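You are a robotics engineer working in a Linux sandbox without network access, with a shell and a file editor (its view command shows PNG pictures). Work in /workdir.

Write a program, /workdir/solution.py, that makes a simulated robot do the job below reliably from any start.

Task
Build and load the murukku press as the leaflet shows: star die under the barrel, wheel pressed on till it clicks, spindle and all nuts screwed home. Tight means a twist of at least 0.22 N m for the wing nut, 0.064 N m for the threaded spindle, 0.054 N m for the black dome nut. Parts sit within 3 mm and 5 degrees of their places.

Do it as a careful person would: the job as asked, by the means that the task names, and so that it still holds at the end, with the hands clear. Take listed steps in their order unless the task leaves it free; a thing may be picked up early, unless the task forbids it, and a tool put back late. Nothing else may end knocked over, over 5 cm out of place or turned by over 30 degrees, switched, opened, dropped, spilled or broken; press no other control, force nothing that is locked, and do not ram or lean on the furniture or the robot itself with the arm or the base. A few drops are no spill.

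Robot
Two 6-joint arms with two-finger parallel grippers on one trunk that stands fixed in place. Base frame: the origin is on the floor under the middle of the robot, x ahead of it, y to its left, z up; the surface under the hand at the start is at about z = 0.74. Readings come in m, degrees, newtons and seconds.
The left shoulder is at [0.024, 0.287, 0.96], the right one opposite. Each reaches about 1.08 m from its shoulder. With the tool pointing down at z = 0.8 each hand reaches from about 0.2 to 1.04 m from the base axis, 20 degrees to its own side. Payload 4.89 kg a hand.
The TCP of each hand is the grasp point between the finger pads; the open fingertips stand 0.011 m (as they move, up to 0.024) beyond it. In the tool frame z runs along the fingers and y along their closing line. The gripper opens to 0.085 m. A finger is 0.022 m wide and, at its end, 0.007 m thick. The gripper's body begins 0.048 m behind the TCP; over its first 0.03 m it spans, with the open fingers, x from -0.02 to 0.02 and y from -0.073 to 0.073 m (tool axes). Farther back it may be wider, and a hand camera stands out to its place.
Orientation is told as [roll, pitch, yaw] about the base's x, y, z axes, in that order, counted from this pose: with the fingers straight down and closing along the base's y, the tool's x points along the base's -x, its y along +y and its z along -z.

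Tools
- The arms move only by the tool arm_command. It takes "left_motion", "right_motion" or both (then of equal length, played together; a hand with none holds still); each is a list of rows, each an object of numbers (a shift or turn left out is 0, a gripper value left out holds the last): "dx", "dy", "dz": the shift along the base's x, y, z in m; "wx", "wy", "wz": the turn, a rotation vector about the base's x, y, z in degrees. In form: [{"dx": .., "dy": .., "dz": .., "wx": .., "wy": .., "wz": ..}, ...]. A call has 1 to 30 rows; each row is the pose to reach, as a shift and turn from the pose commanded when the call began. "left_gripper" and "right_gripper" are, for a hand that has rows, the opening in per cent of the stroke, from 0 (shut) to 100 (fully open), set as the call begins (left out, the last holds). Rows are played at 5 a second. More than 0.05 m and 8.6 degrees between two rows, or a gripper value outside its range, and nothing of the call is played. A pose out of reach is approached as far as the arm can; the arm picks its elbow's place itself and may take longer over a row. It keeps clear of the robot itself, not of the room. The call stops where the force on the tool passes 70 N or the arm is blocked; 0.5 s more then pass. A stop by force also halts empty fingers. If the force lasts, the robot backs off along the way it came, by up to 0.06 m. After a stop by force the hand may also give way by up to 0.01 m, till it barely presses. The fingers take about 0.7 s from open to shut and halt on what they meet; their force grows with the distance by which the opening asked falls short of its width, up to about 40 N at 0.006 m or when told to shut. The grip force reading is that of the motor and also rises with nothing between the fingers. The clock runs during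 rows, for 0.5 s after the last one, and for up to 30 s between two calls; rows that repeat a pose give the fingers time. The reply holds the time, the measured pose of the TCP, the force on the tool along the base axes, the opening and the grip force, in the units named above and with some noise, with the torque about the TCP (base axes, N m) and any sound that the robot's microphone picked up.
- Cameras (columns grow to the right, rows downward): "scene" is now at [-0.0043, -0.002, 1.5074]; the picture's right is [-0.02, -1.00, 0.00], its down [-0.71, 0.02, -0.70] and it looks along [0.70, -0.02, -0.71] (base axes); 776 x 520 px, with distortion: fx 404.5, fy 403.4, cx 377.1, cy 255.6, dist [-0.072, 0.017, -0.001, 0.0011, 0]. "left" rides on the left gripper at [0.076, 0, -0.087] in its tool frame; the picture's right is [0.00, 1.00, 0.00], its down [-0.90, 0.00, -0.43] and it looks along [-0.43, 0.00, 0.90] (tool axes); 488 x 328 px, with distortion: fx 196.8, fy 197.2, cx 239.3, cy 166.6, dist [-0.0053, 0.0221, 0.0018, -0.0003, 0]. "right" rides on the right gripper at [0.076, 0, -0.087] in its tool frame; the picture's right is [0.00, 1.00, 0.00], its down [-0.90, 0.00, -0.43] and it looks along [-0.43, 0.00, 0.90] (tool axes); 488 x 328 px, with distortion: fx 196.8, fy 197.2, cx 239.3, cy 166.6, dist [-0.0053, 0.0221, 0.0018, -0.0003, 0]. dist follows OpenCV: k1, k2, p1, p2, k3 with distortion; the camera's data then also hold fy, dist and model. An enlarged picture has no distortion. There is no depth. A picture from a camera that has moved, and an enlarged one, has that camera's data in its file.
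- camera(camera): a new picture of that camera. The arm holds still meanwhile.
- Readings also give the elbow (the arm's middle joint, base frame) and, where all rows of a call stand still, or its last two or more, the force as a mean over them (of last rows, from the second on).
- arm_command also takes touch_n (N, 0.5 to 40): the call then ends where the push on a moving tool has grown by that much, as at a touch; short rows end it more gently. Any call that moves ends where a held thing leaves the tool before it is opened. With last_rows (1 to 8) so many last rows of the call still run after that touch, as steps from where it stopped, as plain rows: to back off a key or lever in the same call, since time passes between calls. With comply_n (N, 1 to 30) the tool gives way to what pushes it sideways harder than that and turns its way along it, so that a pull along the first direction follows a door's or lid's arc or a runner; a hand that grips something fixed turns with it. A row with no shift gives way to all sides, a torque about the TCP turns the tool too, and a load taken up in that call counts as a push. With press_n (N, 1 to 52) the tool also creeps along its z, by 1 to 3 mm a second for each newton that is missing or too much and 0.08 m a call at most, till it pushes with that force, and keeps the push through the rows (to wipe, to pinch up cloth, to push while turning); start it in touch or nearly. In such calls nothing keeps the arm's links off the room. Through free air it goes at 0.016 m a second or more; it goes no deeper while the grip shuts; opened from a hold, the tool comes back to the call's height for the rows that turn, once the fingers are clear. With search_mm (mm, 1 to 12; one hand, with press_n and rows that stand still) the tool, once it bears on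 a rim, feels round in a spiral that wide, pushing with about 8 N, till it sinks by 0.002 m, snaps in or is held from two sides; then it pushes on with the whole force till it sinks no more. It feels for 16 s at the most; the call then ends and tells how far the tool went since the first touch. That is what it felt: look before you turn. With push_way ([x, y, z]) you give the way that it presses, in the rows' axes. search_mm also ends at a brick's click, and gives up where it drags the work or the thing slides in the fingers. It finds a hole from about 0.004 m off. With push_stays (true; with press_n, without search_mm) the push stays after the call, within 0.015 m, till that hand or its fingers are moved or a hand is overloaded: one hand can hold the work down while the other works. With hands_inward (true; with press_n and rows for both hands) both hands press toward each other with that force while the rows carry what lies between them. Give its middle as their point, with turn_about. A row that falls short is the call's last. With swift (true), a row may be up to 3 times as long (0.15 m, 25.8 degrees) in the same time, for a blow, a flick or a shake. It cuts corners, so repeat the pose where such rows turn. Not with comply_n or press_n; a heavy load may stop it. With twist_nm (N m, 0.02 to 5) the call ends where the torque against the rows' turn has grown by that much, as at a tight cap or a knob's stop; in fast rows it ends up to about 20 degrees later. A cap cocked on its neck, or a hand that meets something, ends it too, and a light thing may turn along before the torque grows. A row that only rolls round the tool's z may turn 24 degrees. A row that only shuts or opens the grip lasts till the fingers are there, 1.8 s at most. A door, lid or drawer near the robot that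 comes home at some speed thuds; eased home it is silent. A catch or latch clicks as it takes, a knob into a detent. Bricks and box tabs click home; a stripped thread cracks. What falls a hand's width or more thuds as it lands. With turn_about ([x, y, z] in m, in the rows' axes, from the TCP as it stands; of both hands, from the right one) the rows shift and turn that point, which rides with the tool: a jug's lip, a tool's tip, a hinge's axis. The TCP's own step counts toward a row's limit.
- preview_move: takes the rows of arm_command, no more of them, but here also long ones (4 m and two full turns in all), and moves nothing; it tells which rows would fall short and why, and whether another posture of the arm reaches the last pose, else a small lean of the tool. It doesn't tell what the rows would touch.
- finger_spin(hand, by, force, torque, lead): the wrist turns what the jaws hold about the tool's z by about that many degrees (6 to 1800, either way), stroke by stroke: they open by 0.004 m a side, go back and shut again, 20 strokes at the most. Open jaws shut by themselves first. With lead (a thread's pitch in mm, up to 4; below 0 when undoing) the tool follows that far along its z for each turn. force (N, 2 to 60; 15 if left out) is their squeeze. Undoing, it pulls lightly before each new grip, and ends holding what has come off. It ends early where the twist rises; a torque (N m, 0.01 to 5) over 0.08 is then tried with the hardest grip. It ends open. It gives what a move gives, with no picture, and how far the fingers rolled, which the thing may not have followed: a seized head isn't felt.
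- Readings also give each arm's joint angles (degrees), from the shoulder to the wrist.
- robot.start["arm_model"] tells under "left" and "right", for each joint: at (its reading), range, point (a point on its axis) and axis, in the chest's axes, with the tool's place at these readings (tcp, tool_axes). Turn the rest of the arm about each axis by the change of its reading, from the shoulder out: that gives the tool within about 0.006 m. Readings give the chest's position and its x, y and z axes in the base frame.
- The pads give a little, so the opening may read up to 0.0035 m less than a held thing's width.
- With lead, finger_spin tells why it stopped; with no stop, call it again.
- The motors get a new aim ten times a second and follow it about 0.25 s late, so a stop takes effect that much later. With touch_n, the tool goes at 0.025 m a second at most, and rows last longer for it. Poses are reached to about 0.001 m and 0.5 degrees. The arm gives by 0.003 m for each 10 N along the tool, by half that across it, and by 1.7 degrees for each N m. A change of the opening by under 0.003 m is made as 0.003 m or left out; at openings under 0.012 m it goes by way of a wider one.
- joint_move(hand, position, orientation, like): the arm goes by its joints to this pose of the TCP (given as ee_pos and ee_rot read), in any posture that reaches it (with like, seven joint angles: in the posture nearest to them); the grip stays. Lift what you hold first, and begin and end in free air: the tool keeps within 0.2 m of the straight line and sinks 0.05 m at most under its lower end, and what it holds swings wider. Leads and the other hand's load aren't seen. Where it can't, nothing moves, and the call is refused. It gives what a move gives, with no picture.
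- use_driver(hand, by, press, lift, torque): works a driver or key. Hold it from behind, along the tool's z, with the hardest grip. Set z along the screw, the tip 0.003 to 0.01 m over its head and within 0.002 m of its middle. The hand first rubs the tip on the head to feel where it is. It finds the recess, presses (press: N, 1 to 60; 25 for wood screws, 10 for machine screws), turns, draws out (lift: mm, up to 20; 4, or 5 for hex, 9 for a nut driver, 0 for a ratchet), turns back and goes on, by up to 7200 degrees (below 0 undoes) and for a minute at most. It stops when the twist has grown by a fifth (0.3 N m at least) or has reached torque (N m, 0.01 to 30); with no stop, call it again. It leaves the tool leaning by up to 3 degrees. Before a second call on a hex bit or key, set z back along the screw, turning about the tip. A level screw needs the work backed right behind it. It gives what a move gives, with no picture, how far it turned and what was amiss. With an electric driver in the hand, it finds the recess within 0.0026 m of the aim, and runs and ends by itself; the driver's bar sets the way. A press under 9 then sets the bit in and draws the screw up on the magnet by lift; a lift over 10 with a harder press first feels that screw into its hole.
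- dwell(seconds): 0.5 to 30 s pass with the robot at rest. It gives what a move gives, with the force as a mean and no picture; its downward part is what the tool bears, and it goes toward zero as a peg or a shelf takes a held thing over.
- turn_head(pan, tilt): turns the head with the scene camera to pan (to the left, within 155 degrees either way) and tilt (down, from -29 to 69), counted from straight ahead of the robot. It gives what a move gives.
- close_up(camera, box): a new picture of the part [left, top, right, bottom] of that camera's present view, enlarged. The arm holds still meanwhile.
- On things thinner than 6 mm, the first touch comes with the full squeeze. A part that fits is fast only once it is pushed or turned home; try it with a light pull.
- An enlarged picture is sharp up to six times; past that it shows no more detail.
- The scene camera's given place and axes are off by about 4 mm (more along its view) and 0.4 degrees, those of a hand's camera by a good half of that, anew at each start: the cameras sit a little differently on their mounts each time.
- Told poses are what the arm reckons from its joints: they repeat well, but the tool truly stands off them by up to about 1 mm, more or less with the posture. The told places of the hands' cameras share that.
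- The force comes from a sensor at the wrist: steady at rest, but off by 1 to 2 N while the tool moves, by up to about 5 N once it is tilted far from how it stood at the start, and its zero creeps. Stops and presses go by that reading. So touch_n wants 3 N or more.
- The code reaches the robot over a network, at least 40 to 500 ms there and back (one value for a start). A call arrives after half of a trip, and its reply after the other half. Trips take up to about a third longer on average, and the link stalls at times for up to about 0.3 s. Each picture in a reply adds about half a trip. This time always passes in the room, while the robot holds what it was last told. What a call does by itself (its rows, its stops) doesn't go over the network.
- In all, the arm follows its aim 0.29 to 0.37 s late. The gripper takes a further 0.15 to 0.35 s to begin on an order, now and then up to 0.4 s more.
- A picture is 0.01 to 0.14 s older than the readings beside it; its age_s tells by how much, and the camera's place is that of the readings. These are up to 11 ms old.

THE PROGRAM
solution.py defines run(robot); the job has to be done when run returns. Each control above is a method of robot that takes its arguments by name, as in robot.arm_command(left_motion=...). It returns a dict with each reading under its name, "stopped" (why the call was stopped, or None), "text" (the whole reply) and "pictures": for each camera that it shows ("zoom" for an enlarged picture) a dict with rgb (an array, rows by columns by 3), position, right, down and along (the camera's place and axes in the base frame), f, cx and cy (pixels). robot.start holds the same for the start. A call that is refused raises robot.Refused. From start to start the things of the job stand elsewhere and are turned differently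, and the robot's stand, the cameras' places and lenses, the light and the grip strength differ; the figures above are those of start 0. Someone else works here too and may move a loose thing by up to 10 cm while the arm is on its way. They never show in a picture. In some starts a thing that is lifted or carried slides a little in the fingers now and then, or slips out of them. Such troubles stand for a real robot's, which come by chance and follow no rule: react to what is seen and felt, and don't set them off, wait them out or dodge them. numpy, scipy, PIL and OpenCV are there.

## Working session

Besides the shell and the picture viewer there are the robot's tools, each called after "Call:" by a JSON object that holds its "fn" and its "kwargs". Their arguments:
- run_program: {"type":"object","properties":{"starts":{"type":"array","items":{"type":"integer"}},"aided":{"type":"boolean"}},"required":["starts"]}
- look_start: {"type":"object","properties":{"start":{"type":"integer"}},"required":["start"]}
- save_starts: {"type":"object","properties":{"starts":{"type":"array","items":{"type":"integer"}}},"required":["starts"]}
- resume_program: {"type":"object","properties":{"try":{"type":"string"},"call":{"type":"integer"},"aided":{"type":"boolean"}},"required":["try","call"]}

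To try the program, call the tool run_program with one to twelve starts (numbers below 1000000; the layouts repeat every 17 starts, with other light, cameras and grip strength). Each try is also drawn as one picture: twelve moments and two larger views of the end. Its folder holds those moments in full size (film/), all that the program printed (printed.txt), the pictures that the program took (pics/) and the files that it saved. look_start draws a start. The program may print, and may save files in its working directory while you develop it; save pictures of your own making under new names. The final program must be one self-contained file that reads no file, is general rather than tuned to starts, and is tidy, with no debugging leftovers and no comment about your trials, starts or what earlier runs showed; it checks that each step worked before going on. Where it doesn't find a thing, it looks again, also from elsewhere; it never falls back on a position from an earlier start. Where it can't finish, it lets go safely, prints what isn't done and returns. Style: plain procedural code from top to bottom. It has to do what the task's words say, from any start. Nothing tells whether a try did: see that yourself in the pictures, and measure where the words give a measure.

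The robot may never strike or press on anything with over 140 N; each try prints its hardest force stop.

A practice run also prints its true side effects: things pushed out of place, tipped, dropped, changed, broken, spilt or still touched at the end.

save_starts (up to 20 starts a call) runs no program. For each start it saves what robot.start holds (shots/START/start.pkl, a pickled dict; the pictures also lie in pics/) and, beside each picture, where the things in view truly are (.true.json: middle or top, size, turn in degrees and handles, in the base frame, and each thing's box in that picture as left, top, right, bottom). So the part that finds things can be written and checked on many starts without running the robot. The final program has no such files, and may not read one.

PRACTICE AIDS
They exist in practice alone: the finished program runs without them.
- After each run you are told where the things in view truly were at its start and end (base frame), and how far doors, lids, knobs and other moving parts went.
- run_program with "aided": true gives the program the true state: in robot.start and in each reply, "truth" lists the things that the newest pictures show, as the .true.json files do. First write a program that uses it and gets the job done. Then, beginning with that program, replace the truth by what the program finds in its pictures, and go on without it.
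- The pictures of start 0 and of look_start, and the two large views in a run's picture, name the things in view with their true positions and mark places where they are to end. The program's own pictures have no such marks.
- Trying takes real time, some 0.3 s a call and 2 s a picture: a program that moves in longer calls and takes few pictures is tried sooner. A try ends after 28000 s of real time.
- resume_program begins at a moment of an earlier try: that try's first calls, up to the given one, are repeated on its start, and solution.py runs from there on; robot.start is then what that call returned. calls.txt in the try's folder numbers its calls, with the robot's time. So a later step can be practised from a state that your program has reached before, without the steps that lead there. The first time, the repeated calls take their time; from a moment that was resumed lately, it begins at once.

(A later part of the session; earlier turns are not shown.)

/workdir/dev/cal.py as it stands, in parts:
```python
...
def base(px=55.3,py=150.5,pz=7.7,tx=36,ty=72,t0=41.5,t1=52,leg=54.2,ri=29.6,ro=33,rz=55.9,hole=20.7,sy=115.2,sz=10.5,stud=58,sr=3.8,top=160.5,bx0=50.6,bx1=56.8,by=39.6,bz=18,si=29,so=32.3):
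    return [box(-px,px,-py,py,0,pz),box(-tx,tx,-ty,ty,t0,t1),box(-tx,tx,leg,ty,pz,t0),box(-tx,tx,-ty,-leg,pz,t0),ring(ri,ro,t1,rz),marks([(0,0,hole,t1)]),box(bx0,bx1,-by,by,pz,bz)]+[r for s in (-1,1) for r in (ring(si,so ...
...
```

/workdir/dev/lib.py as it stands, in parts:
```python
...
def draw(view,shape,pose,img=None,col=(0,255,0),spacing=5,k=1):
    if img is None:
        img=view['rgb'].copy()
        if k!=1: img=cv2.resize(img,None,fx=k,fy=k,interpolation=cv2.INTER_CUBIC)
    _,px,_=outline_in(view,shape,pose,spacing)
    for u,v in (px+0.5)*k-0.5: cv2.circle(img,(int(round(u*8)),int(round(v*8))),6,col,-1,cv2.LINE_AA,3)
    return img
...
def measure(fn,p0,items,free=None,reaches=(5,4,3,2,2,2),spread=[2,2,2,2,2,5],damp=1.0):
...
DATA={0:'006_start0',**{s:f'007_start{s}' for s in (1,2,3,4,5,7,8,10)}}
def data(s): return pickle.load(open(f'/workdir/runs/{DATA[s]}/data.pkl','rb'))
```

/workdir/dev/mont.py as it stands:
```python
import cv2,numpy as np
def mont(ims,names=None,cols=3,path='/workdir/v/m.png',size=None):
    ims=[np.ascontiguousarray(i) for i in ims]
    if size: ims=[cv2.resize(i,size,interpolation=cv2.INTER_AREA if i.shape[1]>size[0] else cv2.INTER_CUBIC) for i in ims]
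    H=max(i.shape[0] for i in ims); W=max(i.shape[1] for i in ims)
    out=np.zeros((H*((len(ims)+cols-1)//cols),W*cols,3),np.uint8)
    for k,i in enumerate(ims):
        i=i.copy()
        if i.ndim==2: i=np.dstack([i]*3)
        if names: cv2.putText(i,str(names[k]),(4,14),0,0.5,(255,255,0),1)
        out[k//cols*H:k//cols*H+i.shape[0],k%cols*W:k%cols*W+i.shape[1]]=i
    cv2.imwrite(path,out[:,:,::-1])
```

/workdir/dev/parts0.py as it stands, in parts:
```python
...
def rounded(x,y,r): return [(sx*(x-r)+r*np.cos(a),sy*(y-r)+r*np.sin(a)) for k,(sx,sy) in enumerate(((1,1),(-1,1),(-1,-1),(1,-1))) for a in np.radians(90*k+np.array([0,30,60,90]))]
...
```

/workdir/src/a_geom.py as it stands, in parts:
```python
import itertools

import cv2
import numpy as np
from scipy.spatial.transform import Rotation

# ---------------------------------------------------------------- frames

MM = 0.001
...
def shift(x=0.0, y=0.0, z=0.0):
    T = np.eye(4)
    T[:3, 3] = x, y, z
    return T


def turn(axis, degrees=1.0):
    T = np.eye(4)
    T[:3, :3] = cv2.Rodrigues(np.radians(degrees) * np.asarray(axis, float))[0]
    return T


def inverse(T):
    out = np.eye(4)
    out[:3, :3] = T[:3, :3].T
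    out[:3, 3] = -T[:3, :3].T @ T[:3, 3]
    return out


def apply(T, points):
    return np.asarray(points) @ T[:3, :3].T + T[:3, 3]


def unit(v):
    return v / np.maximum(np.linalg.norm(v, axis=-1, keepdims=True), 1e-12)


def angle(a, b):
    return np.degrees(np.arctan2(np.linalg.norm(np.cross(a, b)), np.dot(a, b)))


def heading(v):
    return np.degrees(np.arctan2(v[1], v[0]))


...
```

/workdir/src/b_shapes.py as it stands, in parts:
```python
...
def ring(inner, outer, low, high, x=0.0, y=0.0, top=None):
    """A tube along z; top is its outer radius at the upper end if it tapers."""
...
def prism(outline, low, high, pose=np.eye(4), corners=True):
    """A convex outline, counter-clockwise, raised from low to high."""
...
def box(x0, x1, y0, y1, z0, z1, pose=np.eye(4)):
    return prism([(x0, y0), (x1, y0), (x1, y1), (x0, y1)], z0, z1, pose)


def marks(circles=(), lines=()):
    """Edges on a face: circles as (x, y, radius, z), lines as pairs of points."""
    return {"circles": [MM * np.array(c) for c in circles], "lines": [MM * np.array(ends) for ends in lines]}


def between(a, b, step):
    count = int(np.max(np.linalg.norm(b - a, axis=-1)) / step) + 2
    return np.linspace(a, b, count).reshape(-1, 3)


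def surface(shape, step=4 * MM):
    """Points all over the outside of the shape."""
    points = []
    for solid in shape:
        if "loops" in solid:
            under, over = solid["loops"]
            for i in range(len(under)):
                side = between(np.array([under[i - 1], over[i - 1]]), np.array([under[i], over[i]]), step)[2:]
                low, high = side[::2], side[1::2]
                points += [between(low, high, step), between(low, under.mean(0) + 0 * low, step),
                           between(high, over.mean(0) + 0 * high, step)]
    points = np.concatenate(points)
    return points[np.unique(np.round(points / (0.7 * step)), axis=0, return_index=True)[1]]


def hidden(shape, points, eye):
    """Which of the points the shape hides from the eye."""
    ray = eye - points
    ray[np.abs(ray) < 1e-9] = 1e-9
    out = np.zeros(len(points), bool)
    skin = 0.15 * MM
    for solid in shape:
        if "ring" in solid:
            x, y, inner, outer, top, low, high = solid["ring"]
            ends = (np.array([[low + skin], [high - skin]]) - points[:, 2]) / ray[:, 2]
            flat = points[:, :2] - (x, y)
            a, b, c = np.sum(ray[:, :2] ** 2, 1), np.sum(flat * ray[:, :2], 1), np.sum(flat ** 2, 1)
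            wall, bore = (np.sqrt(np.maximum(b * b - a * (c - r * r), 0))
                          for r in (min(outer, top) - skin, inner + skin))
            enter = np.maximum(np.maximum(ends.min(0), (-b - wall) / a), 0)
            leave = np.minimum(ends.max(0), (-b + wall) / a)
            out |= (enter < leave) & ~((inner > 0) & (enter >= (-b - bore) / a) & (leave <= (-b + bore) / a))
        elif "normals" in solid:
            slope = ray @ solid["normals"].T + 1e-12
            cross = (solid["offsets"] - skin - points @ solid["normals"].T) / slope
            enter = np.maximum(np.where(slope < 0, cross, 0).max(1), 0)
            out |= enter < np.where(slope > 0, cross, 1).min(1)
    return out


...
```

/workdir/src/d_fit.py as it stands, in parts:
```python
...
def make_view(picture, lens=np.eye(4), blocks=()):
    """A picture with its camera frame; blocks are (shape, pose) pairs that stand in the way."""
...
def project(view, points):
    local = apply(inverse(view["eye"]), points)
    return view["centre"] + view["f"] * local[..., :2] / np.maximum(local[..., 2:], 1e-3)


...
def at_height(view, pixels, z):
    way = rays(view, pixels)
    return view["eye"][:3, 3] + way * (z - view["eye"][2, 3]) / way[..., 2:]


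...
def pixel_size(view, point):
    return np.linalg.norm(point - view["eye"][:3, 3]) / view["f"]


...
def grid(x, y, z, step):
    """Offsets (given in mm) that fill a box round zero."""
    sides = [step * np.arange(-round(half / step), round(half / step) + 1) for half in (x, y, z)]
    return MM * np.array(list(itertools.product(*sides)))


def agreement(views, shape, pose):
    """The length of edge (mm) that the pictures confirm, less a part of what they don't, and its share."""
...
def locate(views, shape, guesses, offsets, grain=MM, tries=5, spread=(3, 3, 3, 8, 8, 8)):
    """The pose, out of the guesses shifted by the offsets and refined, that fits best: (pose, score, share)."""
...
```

View /workdir/v/m.png

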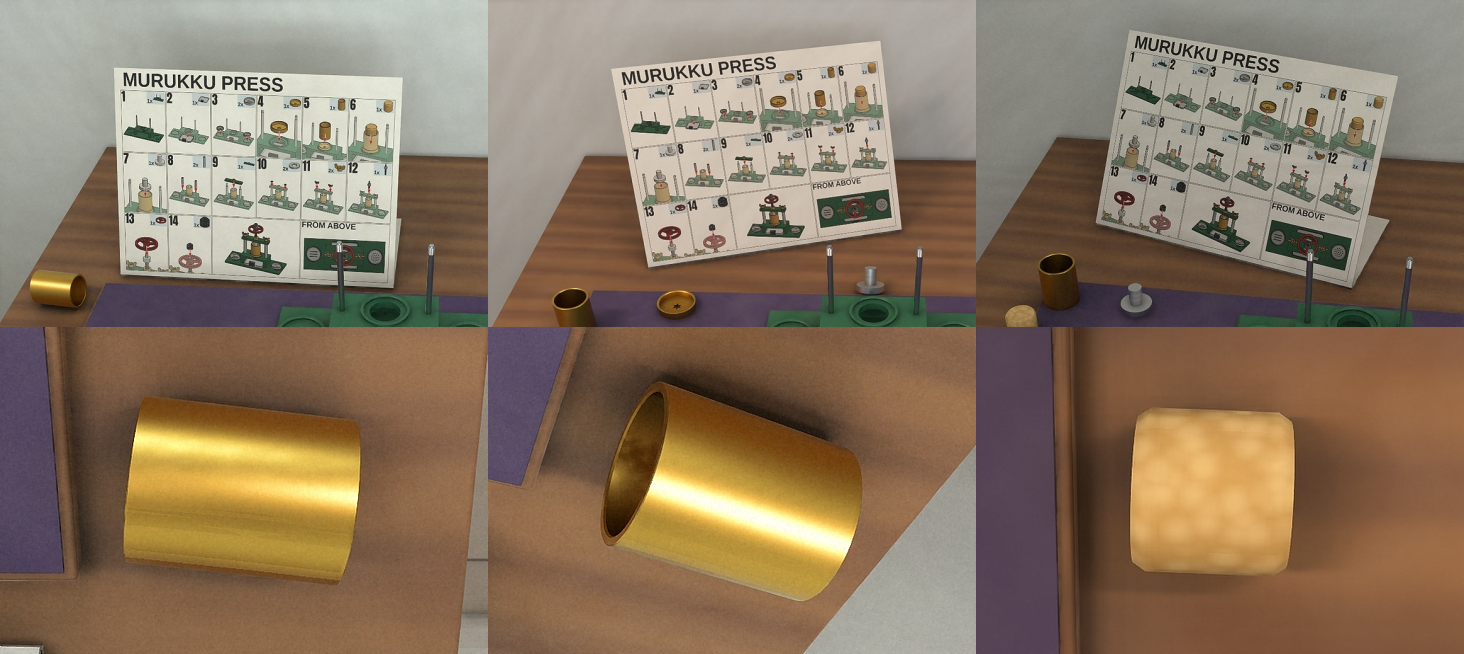

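```bash
cd /workdir && python3 - <<'E'
import re
s=open('src/a_geom.py').read()
s=s.replace("import itertools\n\nimport cv2\nimport numpy as np\nfrom scipy.spatial.transform import Rotation\n","import itertools\nfrom types import SimpleNamespace\n\nimport cv2\nimport numpy as np\nfrom scipy.spatial import cKDTree\nfrom scipy.spatial.transform import Rotation\n")
open('src/a_geom.py','w').write(s)
s=open('src/b_shapes.py').read()
a=s.index('def between('); b=s.index('def hidden(')
s=s[:a]+'''def between(a, b, step):
    """Points from a to b; both may be lists of points."""
    count = int(np.max(np.linalg.norm(b - a, axis=-1)) / step) + 2
    return np.linspace(a, b, count).reshape(-1, *np.shape(a))


def surface(shape, step):
    """Points all over the outside of the shape; holes count as filled."""
    points = []
    for solid in shape:
        if "loops" in solid:
            loops = np.array(solid["loops"])
            sides = [between(loops[:, i - 1], loops[:, i], step)[1:] for i in range(loops.shape[1])]
            under, over = np.concatenate(sides).swapaxes(0, 1)
            points += [between(under, over, step)] + [between(loop, loop.mean(0), step) for loop in (under, over)]
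    points = np.concatenate([patch.reshape(-1, 3) for patch in points])
    return points[np.unique(np.round(points / (0.8 * step)), axis=0, return_index=True)[1]]


'''+s[b:]
s=s.replace('''    count = int(np.max(np.linalg.norm(b - a, axis=-1)) / step) + 2
    return np.linspace(a, b, count).reshape(-1, *np.shape(a))''','''    return np.linspace(a, b, int(np.max(np.linalg.norm(b - a, axis=-1)) / step) + 2)''')
s=s.replace('''def marks(''','''def rounded(x, y, radius):
    """The outline of a rectangle with round corners."""
    arcs = np.radians([90 * corner + a for corner in range(4) for a in (0, 30, 60, 90)])
    signs = np.repeat([(1, 1), (-1, 1), (-1, -1), (1, -1)], 4, 0)
    return signs * (x - radius, y - radius) + radius * np.c_[np.cos(arcs), np.sin(arcs)]


def unseen(solid):
    """The solid as an obstacle only, with no edges to look for."""
    return {key: value for key, value in solid.items() if key != "ring"} | {"circles": [], "lines": []}


def marks(''')
open('src/b_shapes.py','w').write(s)
E
cat > src/c_parts.py <<'E'
# ---------------------------------------------------------------- the kit (mm; origin under the base's middle)

SIDES = (1, -1)
STUD_Y, SIDE_RING_Y, PLATE_TOP, DECK_TOP, STUD_TOP = 58, 115.5, 7.9, 52, 160.2
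BASE = [box(-55.3, 55.3, -150.7, 150.7, 0, PLATE_TOP), box(-36, 36, -72, 72, 41.5, DECK_TOP),
        box(-36, 36, 54, 72, PLATE_TOP, 41.5), box(-36, 36, -72, -54, PLATE_TOP, 41.5),
        box(50.4, 56.4, -39.5, 39.5, PLATE_TOP, 18.8), ring(29.65, 33, DECK_TOP, 55.7),
        marks([(0, 0, 20.6, DECK_TOP)]),
        *[ring(29, 32.8, PLATE_TOP, 11, y=side * SIDE_RING_Y) for side in SIDES],
        *[ring(0, 3.8, DECK_TOP, STUD_TOP, y=side * STUD_Y) for side in SIDES]]

BOARD_LOW, BOARD_HIGH, BOARD_THICKNESS = MM * np.array([-228, -427]), MM * np.array([105, 427]), 12 * MM
AREA_LOW, AREA_HIGH = MM * np.array([-250, -540]), MM * np.array([260, 540])
TUBE_TOP, TUBE_AT = 29, (60, -365)
TUBE = [ring(6.3, 13, 0, TUBE_TOP)]
HOLDERS = [ring(6.3, 13, 0, TUBE_TOP, *TUBE_AT),
           *[ring(0, 3, 0, 8, x, y) for x, y in ((-104, -198), (-104, -272), (-180, -268))],
           *[ring(0, 6, 0, 10, -20, y) for y in (-210, -265)], *[ring(0, 3, 0, 20, 60, y) for y in (-210, -265)],
           *[box(-62, -18, y - 4, y + 4, 0, 10) for y in (257, 333)]]
LEAFLET = [box(0, 3, -215, 215, 0, 300, turn(Y, 32))]

DIE = [ring(25.7, 27.95, 1.3, 12), ring(0, 25, 1.3, 3)]
WING = [(7.5, 2.6), (15.9, 7.1), (18.25, 16.6), (17.1, 18.9), (12.8, 19.7), (10.6, 18.9), (7, 12)]
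PAN_RIM = np.c_[rounded(49.7, 51.6, 9), np.full(16, 12.6)]


def kind(shape, colour, grips, count=1, spin=0, rests=(0, 90, 180), homes=(), ridged=False):
    """A kind of part, standing on its origin as it does in the press.

    A grip is (point between the pads, width, how far the fingertips reach past it, closing directions).
    spin is the turn after which the part looks the same (0: round), rests are the tilts it can lie at,
    and homes the places of its holders on the board."""
    cloud = surface(shape, 2 * MM)
    return SimpleNamespace(shape=shape, colour=colour, grips=grips, count=count, spin=spin, rests=rests,
                           homes=homes, ridged=ridged, cloud=cloud, sparse=surface(shape, 4 * MM),
                           middle=(cloud.min(0) + cloud.max(0)) / 2, radius=np.ptp(cloud, axis=0).max() / 2)


ALL_ROUND = range(0, 360, 15)
KINDS = {
    "catch pan": kind([marks(lines=list(zip(PAN_RIM, np.roll(PAN_RIM, 1, 0)))), box(-56.7, -50.9, -16, 16, 9.6, 30),
                       unseen(prism(rounded(49, 51, 9), 0, 12))], "steel",
                      [((-53.8, 0, 23), 6, 7, (90, 270)), ((-53.8, 0, 23), 32, 7, (0, 180))], spin=360, rests=(0,)),
    "steel die": kind(DIE, "steel", [((0, 0, 9), 56, 4, ALL_ROUND)], count=2, rests=(0, 180)),
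    "star die": kind(DIE, "brass", [((0, 0, 9), 56, 4, ALL_ROUND)], rests=(0, 180)),
    "barrel": kind([ring(22.2, 24.55, 1.2, 62)], "brass", [((0, 0, z), 49, 10, ALL_ROUND) for z in (50, 36)],
                   rests=(0, 90)),
    "dough": kind([ring(0, 17.4, 0, 2.8, top=19.5), ring(0, 19.5, 2.8, 33.2), ring(0, 19.5, 33.2, 36, top=17.4)],
                  "dough", [((0, 0, 26), 39, 7, ALL_ROUND)], rests=(0, 90)),
    "piston": kind([ring(0, 21.2, 1.5, 10), ring(0, 9, 10, 36)], "steel", [((0, 0, 31), 18, 4.5, ALL_ROUND)],
                   rests=(0, 115, 180)),
    "sleeve": kind([ring(4.5, 7.95, 0.8, 84)], "steel", [((0, 0, z), 16, 9, ALL_ROUND) for z in (72, 52)], count=2,
                   rests=(0, 90), homes=[(60, -210, 0), (60, -265, 0)]),
    "bridge": kind([box(-15, 15, -72.8, 72.8, 0, 12), ring(6.1, 13.5, 12, 22),
                    marks([(0, side * STUD_Y, 4.3, 12) for side in SIDES])], "green",
                   [((0, 0, 7), 30, 5, (90, 270)), ((0, 0, 18), 27, 4, ALL_ROUND)], spin=180, rests=(0,),
                   homes=[(-40, 295, 10)]),
    "washer": kind([ring(4.8, 9.95, 0.4, 2.4)], "steel", [((0, 0, 1.2), 20, 3, ALL_ROUND)], count=2, rests=(0,),
                   homes=[(-20, -210, 10), (-20, -265, 10)]),
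    "wing nut": kind([ring(4.4, 8.3, 0, 12), *[prism(WING, -1.7, 1.7, turn(Z, a) @ turn(X, 90), False)
                                               for a in (0, 180)]], "brass",
                     [((0, 0, 6), 16.5, 3.5, (0, 180)), ((0, 0, 15.5), 36.5, 4.5, (90, 270))], count=2, spin=180),
    "spindle": kind([ring(0, 4.3, 1.2, 59), ring(0, 12.4, 59, 71.5), ring(0, 4.2, 71.5, 89), ring(0, 2.5, 89, 97)],
                    "steel", [((0, 0, 65.3), 25.5, 5, ALL_ROUND)], rests=(76, 83, 90, 97, 104), ridged=True),
    "wheel": kind([ring(30.8, 38.9, 1.3, 8), ring(5.1, 11, 1.3, 18),
                   *[box(10, 32, -4.1, 4.1, 2.4, 7, turn(Z, a)) for a in (0, 120, 240)]], "red",
                  [((0, 0, 13.5), 22, 3.5, ALL_ROUND)], spin=120, rests=(0, 165)),
    "dome nut": kind([ring(0, 11, 0, 14), ring(0, 11, 14, 20, top=7)], "black", [((0, 0, 8), 22, 5, ALL_ROUND)]),
}


# ---------------------------------------------------------------- the gripper (mm, tool frame)

STROKE = 85.3 * MM
CAMERA = shift(0.0755, 0, -0.0874) @ turn(Y, -25.48) @ turn(Z, 90)
PAD_EDGES = [marks(lines=[line for s in SIDES for line in (
    ((11, s * 43.85, -26.4), (11, s * 43.85, 5)), ((11, s * 48.94, -26.4), (11, s * 48.94, 5)),
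    ((11, s * 43.85, -26.4), (11, s * 48.94, -26.4)), ((-11, s * 42.48, -20.4), (-11, s * 42.48, 5)),
    ((-5, s * 42.48, 11), (5, s * 42.48, 11)), ((10.04, s * 43.85, 8.85), (10.04, s * 48.94, 8.85)))])]
FINGER = [prism(rounded(11, 18.75, 5.5) - (0, 18.75), -6.4, 0, turn(X, 90)), box(-8, 8, 0, 12.5, -45, -6.5),
          box(-14, 14, -2, 33, -62, -44)]
BODY = [box(-20, 20, -76, 76, -95, -48), ring(0, 38, -170, -95), box(-56, -32, -15, 15, -125, -82),
        box(62, 98, -15, 15, -118, -81), box(35, 70, -15, 15, -128, -100)]
FINGER_POINTS = np.r_[surface(FINGER[:2], 3.5 * MM), surface(FINGER[2:], 7 * MM)]
BODY_POINTS = surface(BODY, 12 * MM)


def fingertip(width):
    """How far the fingertips stand beyond the TCP at this opening."""
    return MM * (np.sqrt(57.15 ** 2 - (width / MM / 2 - 4.9) ** 2) - 31.9)


def finger_frames(width):
    return [turn(Z, a) @ shift(0, width / 2, fingertip(width)) for a in (0, 180)]


E
cat > src/e_find.py <<'E'
# ---------------------------------------------------------------- finding the parts in pictures

# Colours as log(red / green), log(blue / green) and log(brightness), each relative to the mat's.
COLOURS = {"mat": [(0, 0, 0), (0, 0, -0.35), (0, 0, 0.5)], "wood": [(0.14, -0.57, 0.25), (0.14, -0.55, -0.3)],
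           "green": [(-0.66, -0.57, 0.2), (-0.6, -0.55, -0.5)], "red": [(0.8, -0.36, -0.4), (1.1, -0.3, -1.2)],
           "steel": [(-0.15, -0.28, 0.3), (-0.15, -0.28, 1.0)], "black": [(-0.13, -0.22, -0.8), (-0.1, -0.2, -1.5)],
           "brass": [(0.1, -1.1, 0.5), (0.3, -1.05, -0.6), (-0.1, -0.9, 1.1)], "dough": [(0.02, -0.68, 0.85)]}
MAT_HUE = np.array([0.17, 0.25])


def colour_mask(view, colour):
    if "colours" not in view:
        tone = np.log(cv2.GaussianBlur(view["rgb"].astype(np.float32), (0, 0), 1) + 4)
        hues = np.dstack([tone[..., 0] - tone[..., 1], tone[..., 2] - tone[..., 1], tone[..., 1]])
        mat = np.linalg.norm(hues[..., :2] - MAT_HUE, axis=2) < 0.15
        hues -= np.median(hues[mat], 0) if mat.mean() > 0.05 else np.r_[MAT_HUE, np.median(hues[..., 2]) - 0.25]
        far = [np.min([np.sum(((hues - np.float32(tint)) * np.float32((1.4, 1, 0.3))) ** 2, 2) for tint in tints], 0)
               for tints in COLOURS.values()]
        view["colours"] = np.argmin(far, 0)
    return view["colours"] == list(COLOURS).index(colour)


def in_picture(view, point, border=0.0):
    pixel = project(view, point)
    return bool(np.all(pixel > border) and np.all(pixel < np.array(view["rgb"].shape[1::-1]) - 1 - border))


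def covered(view, blocks):
    """The pixels that these (shape, pose) pairs take up."""
    mask = np.zeros(view["rgb"].shape[:2], np.uint8)
    for shape, pose in blocks:
        for solid in shape:
            if "loops" in solid:
                local = apply(inverse(view["eye"]) @ pose, np.concatenate(solid["loops"]))
                if local[:, 2].min() > 0.01:
                    corners = view["centre"] + view["f"] * local[:, :2] / local[:, 2:]
                    cv2.fillConvexPoly(mask, cv2.convexHull(np.round(corners).astype(np.int32)), 1)
    return mask


def disc(view, point, size):
    across = int(size / pixel_size(view, point)) | 1
    return cv2.getStructuringElement(cv2.MORPH_ELLIPSE, (across, across))


def colour_share(views, part, pose):
    """How much of the part's outline is filled with its colour."""
    masks = [(covered(view, [(part.shape, pose)]) > covered(view, view["blocks"]), colour_mask(view, part.colour))
             for view in views]
    return sum(np.sum(inside & right) for inside, right in masks) / (sum(np.sum(inside) for inside, _ in masks) + 1)


def prepared(views, part, point):
    """Shiny ridges are smoothed over, so that only the outline of a ridged part is left."""
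    if not part.ridged:
        return views
    return [view | {"tone": cv2.GaussianBlur(cv2.morphologyEx(view["tone"], cv2.MORPH_CLOSE, disc(view, point, 5 * MM)),
                                             (0, 0), 1)} for view in views]


def on_board(cell, points, border=0.0):
    flat = apply(inverse(cell.base), points)[..., :2]
    return np.all((flat > BOARD_LOW + border) & (flat < BOARD_HIGH - border), -1)


def ground(cell, points):
    return cell.base[2, 3] - BOARD_THICKNESS * ~on_board(cell, points)


def resting(cell, part, point, rotation):
    """The part, so turned, with its middle over the point and its lowest spot on the ground."""
    pose = shift(*point) @ rotation @ shift(*-part.middle)
    points = apply(pose, part.sparse)
    return shift(z=np.max(ground(cell, points) - points[:, 2])) @ pose


def resting_poses(cell, part, point, step):
    """The ways in which the part may lie at this point: flat, or leaning over the board's edge."""
    leans = [np.eye(4)]
    for way in (X, -X, Y, -Y):
        out = cell.base[:3, :3] @ way * (part.radius + 10 * MM)
        if on_board(cell, point - out) and not on_board(cell, point + out):
            leans.append(turn(np.cross(Z, unit(out)), min(np.degrees(np.arctan(0.008 / part.radius)) * 1.2, 24)))
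    return [resting(cell, part, point, lean @ turn(Z, yaw) @ turn(X, tilt))
            for tilt in part.rests for lean in leans[:1 if part.ridged else None]
            for yaw in range(0, 360 if tilt % 180 else part.spin or 1, step)]


def blobs(cell, view, colour):
    """Patches of this colour that nothing known explains: (point, area in square mm)."""
    centre = at_height(view, np.array(view["rgb"].shape[1::-1]) / 2, cell.base[2, 3])
    known = view["blocks"] + fixtures(cell) + [(KINDS[thing.name].shape, thing.pose) for thing in cell.things]
    mask = colour_mask(view, colour) > cv2.dilate(covered(view, known), disc(view, centre, 9 * MM))
    mask = cv2.morphologyEx(mask.astype(np.uint8), cv2.MORPH_CLOSE, disc(view, centre, 4 * MM))
    rows, columns = np.nonzero(mask)
    flat = apply(inverse(cell.base), at_height(view, np.c_[columns, rows], cell.base[2, 3] + 5 * MM))[:, :2]
    mask[rows, columns] = np.all((flat > AREA_LOW) & (flat < AREA_HIGH), 1)
    mask = cv2.morphologyEx(mask, cv2.MORPH_OPEN, disc(view, centre, 3 * MM))
    _, _, stats, middles = cv2.connectedComponentsWithStats(mask)
    points = at_height(view, middles[1:], cell.base[2, 3] + 10 * MM)
    return [(point, area * (pixel_size(view, point) / MM) ** 2) for point, area in zip(points, stats[1:, 4])]


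def fixtures(cell):
    return [(BASE, cell.base), (HOLDERS, cell.base), (LEAFLET, cell.leaflet)]


def candidates(cell, views, name):
    """Fits of the part at all the unexplained patches of its colour: (quality, pose), best first."""
    part = KINDS[name]
    size = np.prod(np.sort(np.ptp(part.cloud, axis=0))[1:]) / MM ** 2
    patches = sorted((patch for view in views for patch in blobs(cell, view, part.colour)), key=lambda p: -p[1])
    tried, found = [], []
    for point, area in patches:
        seeing = [view for view in views if in_picture(view, point, 5)]
        if area < 0.08 * size or not seeing or any(np.linalg.norm(point - other) < 12 * MM for other in tried):
            continue
        tried.append(point)
        doubt = np.clip(max(0.8 * part.radius / MM, 0.6 * np.sqrt(area)), 14, 36)
        pose, _, share = locate(prepared(seeing, part, point), part.shape, resting_poses(cell, part, point, 15),
                                grid(doubt, doubt, 3, 1.5), 1.3 * MM, 3, (3, 3, 1.5, 6, 6, 6))
        found.append((share, colour_share(seeing, part, pose), area / size, pose))
    return sorted(found, key=lambda pair: -pair[0] * pair[1])


E
cat > /tmp/c.py <<'E'
exec(open('/workdir/dev/lib.py').read())
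print({k:(len(v.cloud),len(v.sparse)) for k,v in KINDS.items()},len(FINGER_POINTS),len(BODY_POINTS), CAMERA)
def leaf(w=215,h=300,a=32): return [box(0,1,-w,w,0,h,turn(Y,a))]
items=[]
for s in DATA:
    d=data(s); v=make_view(d['leaflet']); B=d['B']
    t0=time.time()
    P,sc,sh=locate([v],LEAFLET,[shift(*B+[.2,.25,-.009])@turn(Z,a) for a in range(-30,31,6)],grid(100,150,0,5),5*MM,3,(10,10,.1,.01,.01,5))
    print(s,((P[:3,3]-B)*1000).round(),round(heading(P[:3,0])),round(sh,2),round(time.time()-t0,2)); items.append([[v],P])
p=measure(leaf,dict(w=215.,h=300.,a=32.),items,reaches=(40,30,20,15,10,8,5,4,3),spread=[10,10,.01,.01,.01,5],damp=0.01)
mont([draw(i[0][0],leaf(**p),i[1]) for i in items[:6]],cols=3,size=(500,335))
E
python3 /tmp/c.py
```

```text
{'catch pan': (9474, 2476), 'steel die': (3175, 831), 'star die': (3175, 831), 'barrel': (4594, 1190), 'dough': (2932, 800), 'piston': (1851, 543), 'sleeve': (1208, 370), 'bridge': (4677, 1307), 'washer': (250, 90), 'wing nut': (620, 198), 'spindle': (1433, 353), 'wheel': (4943, 1257), 'dome nut': (911, 191)} 549 720 [[ 0.     -0.9027 -0.4302  0.0755]
 [ 1.      0.      0.      0.    ]
 [ 0.     -0.4302  0.9027 -0.0874]
 [ 0.      0.      0.      1.    ]]
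0 [161. 270.  -9.] 0 0.81 0.06
1 [156. 205.  -9.] -1 0.83 0.06
2 [225. 141.  -9.] 0 0.43 0.05
3 [236. 216.  -9.] -18 0.63 0.05
4 [232. 136.  -9.] 19 0.4 0.05
5 [218. 219.  -9.] 1 0.74 0.06
7 [208. 209.  -9.] -16 0.74 0.06
8 [226. 198.  -9.] -3 0.75 0.07
10 [195. 210.  -9.] 5 0.82 0.06
{'w': 213.03, 'h': 304.01, 'a': 38.13}
```

View /workdir/v/m.png

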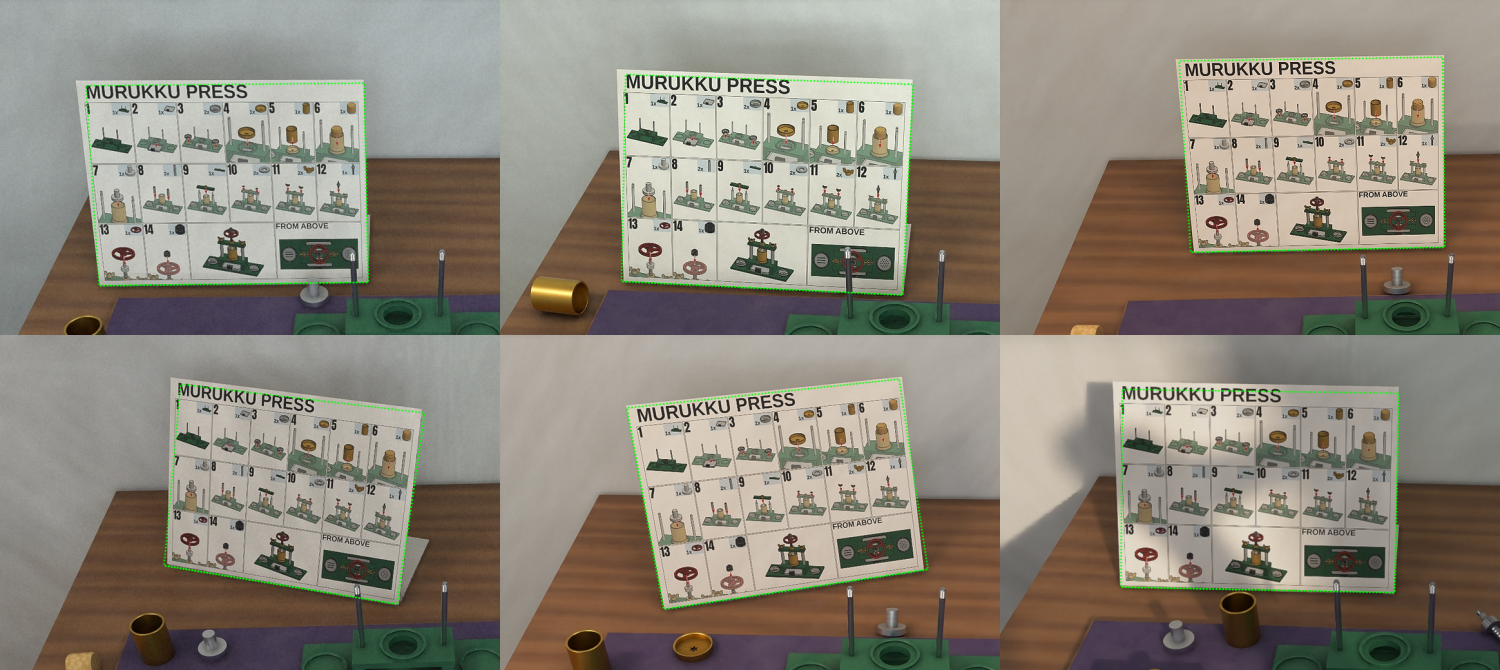

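```bash
cd /workdir && cat > /tmp/c.py <<'E'
exec(open('/workdir/dev/lib.py').read())
def leaf(w=213,h=305): return [box(0,1,-w,w,0,h)]
items=[]
for s in DATA:
    d=data(s); v=make_view(d['leaflet']); B=d['B']
    t0=time.time()
    P,sc,sh=locate([v],leaf(),[shift(*B+[.2,.25,-.009])@turn(Z,a)@turn(Y,b) for a in range(-30,31,5) for b in (20,27,34,41)],grid(100,150,0,5),5*MM,6,(10,10,.1,.01,8,5))
    print(s,((P[:3,3]-B)*1000).round(),round(heading(P[:3,0])),round(angle(P[:3,2],Z)),round(sh,2),round(time.time()-t0,2)); items.append([[v],P])
p=measure(leaf,dict(w=213.,h=305.),items,reaches=(20,15,10,8,5,4,3),spread=[10,10,.01,.01,8,5],damp=0.01)
print([round(angle(i[1][:3,2],Z)) for i in items],[round(agreement(i[0],leaf(**p),i[1])[1],2) for i in items])
E
python3 /tmp/c.py
cat > /tmp/d.py <<'E'
exec(open('/workdir/dev/lib.py').read())
LL=pickle.load(open('/workdir/dev/LL.pkl','rb'))
NAME={'catch pan':'catch pan','spare steel die':'steel die','brass star die':'star die','brass barrel':'barrel','dough log':'dough','piston':'piston','pillar sleeve':'sleeve','green bridge bar':'bridge','thick washer':'washer','wing nut':'wing nut','threaded spindle':'spindle','red hand wheel':'wheel'}
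for s in map(int,sys.argv[1:]):
    d=data(s); B=d['B']; t0=time.time()
    v=make_view(d['leaflet'])
    leaflet=locate([v],LEAFLET,[shift(*B+[.2,.25,-.009])@turn(Z,a) for a in range(-30,31,6)],grid(100,150,0,5),5*MM,3,(10,10,.1,.01,8,5))[0]
    views=[make_view(d[k],blocks=[(FINGER,d[k]['tool']@f) for f in finger_frames(d[k]['w'])]) for k in d if 'survey' in k]
    base=locate(views,BASE,[shift(*B)],grid(9,9,3,1.5))[0]
    cell=SimpleNamespace(base=base,leaflet=leaflet,things=[])
    for v in views: v['blocks']+= [(BASE,base)]
    print('start',s)
    def err(name,pose):
        c=apply(pose,KINDS[name].middle); e=[(np.linalg.norm(c-t['centre']),t) for t in d['things'] if NAME[t['name']]==name]
        if not e: return str(((c-B)*1000).round())
        e=min(e,key=lambda x:x[0]); return f"{e[0]*1000:.0f}mm/{angle(pose[:3,2],Z)-e[1]['tilt']:.0f}"
    for name in ('bridge','sleeve','washer'):
        for home in KINDS[name].homes:
            g=base@shift(*MM*np.array(home)); vs=[v for v in views if in_picture(v,g[:3,3],5)]
            P,sc,sh=locate(vs,KINDS[name].shape,[g],grid(3,3,0,1),spread=(2,2,1,1,1,2)); print('  home',name,round(sh,2),round(colour_share(vs,KINDS[name],P),2),err(name,P),end=';')
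            cell.things.append(SimpleNamespace(name=name,pose=P))
    print()
    for name in ('catch pan','wheel','steel die','barrel','star die','dough','piston','spindle','wing nut','dome nut'):
        c=candidates(cell,views,name)
        print('  ',name,' | '.join(f'{a:.2f} {b:.2f} a{ar:.1f} {err(name,P)}' for a,b,ar,P in c[:4]),len(c))
        n=0
        for a,b,ar,P in c:
            if n<KINDS[name].count and all(np.linalg.norm(P[:3,3]-t.pose[:3,3])>0.018 for t in cell.things): cell.things.append(SimpleNamespace(name=name,pose=P)); n+=1
    print(round(time.time()-t0,1),'s')
E
python3 /tmp/d.py 1 2 7
```

```text
0 [150. 267.  -9.] -1 33 0.84 0.17
1 [145. 203.  -9.] -1 33 0.89 0.17
2 [225. 139.  -9.] 0 32 0.73 0.13
3 [238. 215.  -9.] -17 32 0.77 0.15
4 [236. 143.  -9.] 18 36 0.71 0.14
5 [218. 217.  -9.] 1 28 0.86 0.15
7 [197. 205.  -9.] -19 32 0.62 0.15
8 [226. 196.  -9.] -2 38 0.78 0.15
10 [183. 207.  -9.] 6 32 0.92 0.17
{'w': 213.65, 'h': 305.62}
[33, 33, 26, 32, 32, 29, 30, 37, 32] [np.float64(0.88), np.float64(0.89), np.float64(0.83), np.float64(0.75), np.float64(0.75), np.float64(0.88), np.float64(0.72), np.float64(0.78), np.float64(0.91)]
start 1
  home bridge 0.83 0.82 5mm/1;  home sleeve 0.65 0.14 9mm/1;  home sleeve 0.71 0.1 8mm/1;  home washer 0.8 0.81 8mm/1;  home washer 0.74 0.83 7mm/1;
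   catch pan 0.79 0.97 a1.2 8mm/2 | 0.60 0.72 a0.3 411mm/-1 | 0.48 0.88 a0.1 10mm/1 | 0.47 0.57 a0.2 320mm/-9 10
   wheel 0.85 0.71 a0.5 8mm/1 | 0.81 0.71 a0.2 12mm/2 2
   steel die 0.82 0.93 a1.1 3mm/178 | 0.81 0.92 a0.4 3mm/1 | 0.77 0.91 a0.9 8mm/160 | 0.73 0.90 a0.2 13mm/-15 11
   barrel 0.63 0.84 a1.0 13mm/-2 | 0.55 0.47 a1.2 594mm/-89 | 0.30 0.08 a0.1 770mm/-1 | 0.24 0.10 a0.2 730mm/0 4
   star die 0.84 0.59 a1.1 8mm/0 | 0.24 0.12 a0.1 381mm/2 | 0.18 0.14 a0.2 144mm/180 3
   dough 0.75 0.85 a1.1 9mm/2 | 0.74 0.85 a1.5 9mm/2 2
   piston 0.81 1.00 a1.2 3mm/1 | 0.56 0.72 a0.1 312mm/129 | 0.51 0.73 a0.2 315mm/137 | 0.47 0.76 a1.2 370mm/132 9
   spindle 0.64 0.89 a0.6 7mm/15 | 0.45 0.61 a0.1 463mm/6 | 0.45 0.60 a0.1 550mm/6 | 0.48 0.52 a1.6 556mm/-8 8
   wing nut 0.84 0.68 a0.7 6mm/1 | 0.75 0.58 a0.5 5mm/-1 2
   dome nut 0.74 0.41 a0.4 [-135. -118.   18.] 1
13.5 s
start 2
  home bridge 0.85 0.83 3mm/0;  home sleeve 0.74 0.21 5mm/0;  home sleeve 0.42 0.18 5mm/0;  home washer 0.73 0.71 5mm/0;  home washer 0.66 0.68 5mm/0;
   catch pan 0.63 0.95 a1.5 4mm/1 | 0.35 0.23 a0.3 507mm/3 | 0.39 0.13 a0.1 433mm/2 | 0.20 0.23 a0.3 126mm/8 5
   wheel 0.85 0.66 a0.5 4mm/2 | 0.82 0.67 a0.3 4mm/0 2
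   steel die 0.90 1.00 a1.2 4mm/1 | 0.68 0.94 a1.2 3mm/177 | 0.60 0.91 a0.1 6mm/177 | 0.42 0.48 a0.4 334mm/160 7
   barrel 0.78 0.51 a0.2 2mm/1 | 0.76 0.50 a0.6 2mm/1 | 0.33 0.59 a1.0 447mm/89 | 0.59 0.11 a0.2 610mm/89 5
   star die 0.76 0.86 a0.9 3mm/178 | 0.31 0.15 a0.1 324mm/160 | 0.18 0.15 a0.2 175mm/19 3
   dough 0.52 0.76 a0.9 7mm/-1 | 0.52 0.75 a0.3 8mm/-2 2
   piston 0.80 0.82 a0.2 9mm/1 | 0.80 0.82 a0.6 9mm/1 | 0.42 0.73 a0.1 3mm/-19 | 0.47 0.52 a0.1 465mm/74 6
   spindle 0.52 0.80 a0.5 4mm/1 | 0.30 0.43 a0.1 525mm/-7 2
   wing nut 0.89 0.76 a0.7 2mm/-1 | 0.62 0.54 a0.5 5mm/0 | 0.61 0.53 a0.1 5mm/-1 3
   dome nut 0.76 0.42 a0.6 [  63. -472.    3.] | 0.50 0.23 a0.2 [-144.  246.   10.] | 0.19 0.31 a1.3 [ 160. -329.   -2.] 3
9.5 s
start 7
  home bridge 0.58 0.82 4mm/1;  home sleeve 0.75 0.1 4mm/1;  home sleeve 0.72 0.09 4mm/1;  home washer 0.73 0.79 4mm/1;  home washer 0.69 0.78 3mm/1;
   catch pan 0.64 0.94 a1.2 2mm/-9 | 0.57 0.93 a0.2 8mm/-8 | 0.29 0.44 a0.1 567mm/-9 | 0.26 0.25 a0.4 175mm/-9 7
   wheel 0.82 0.61 a0.6 4mm/1 1
   steel die 0.71 0.93 a1.4 4mm/178 | 0.68 0.79 a0.6 4mm/140 | 0.61 0.79 a0.1 4mm/139 | 0.31 0.78 a0.4 467mm/179 6
   barrel 0.74 0.80 a1.1 4mm/0 | 0.37 0.55 a1.0 431mm/2 | 0.26 0.12 a0.3 694mm/93 | 0.21 0.13 a0.2 485mm/92 4
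   star die 0.70 0.82 a1.0 3mm/176 | 0.21 0.16 a0.3 251mm/20 | 0.18 0.13 a0.2 68mm/178 3
   dough 0.74 0.83 a1.0 6mm/2 1
   piston 0.60 0.89 a0.9 5mm/1 | 0.41 0.89 a0.1 233mm/116 | 0.45 0.81 a0.7 326mm/112 | 0.67 0.46 a0.5 697mm/115 5
   spindle 0.74 0.78 a0.4 2mm/2 | 0.31 0.94 a0.5 411mm/8 | 0.19 0.01 a0.1 358mm/1 3
   wing nut 0.60 0.70 a1.2 3mm/-0 | 0.64 0.62 a0.8 6mm/-0 2
   dome nut 0.70 0.51 a1.0 [-164. -216.    9.] | 0.64 0.33 a0.1 [-106.  458.   -0.] 2
8.4 s
```

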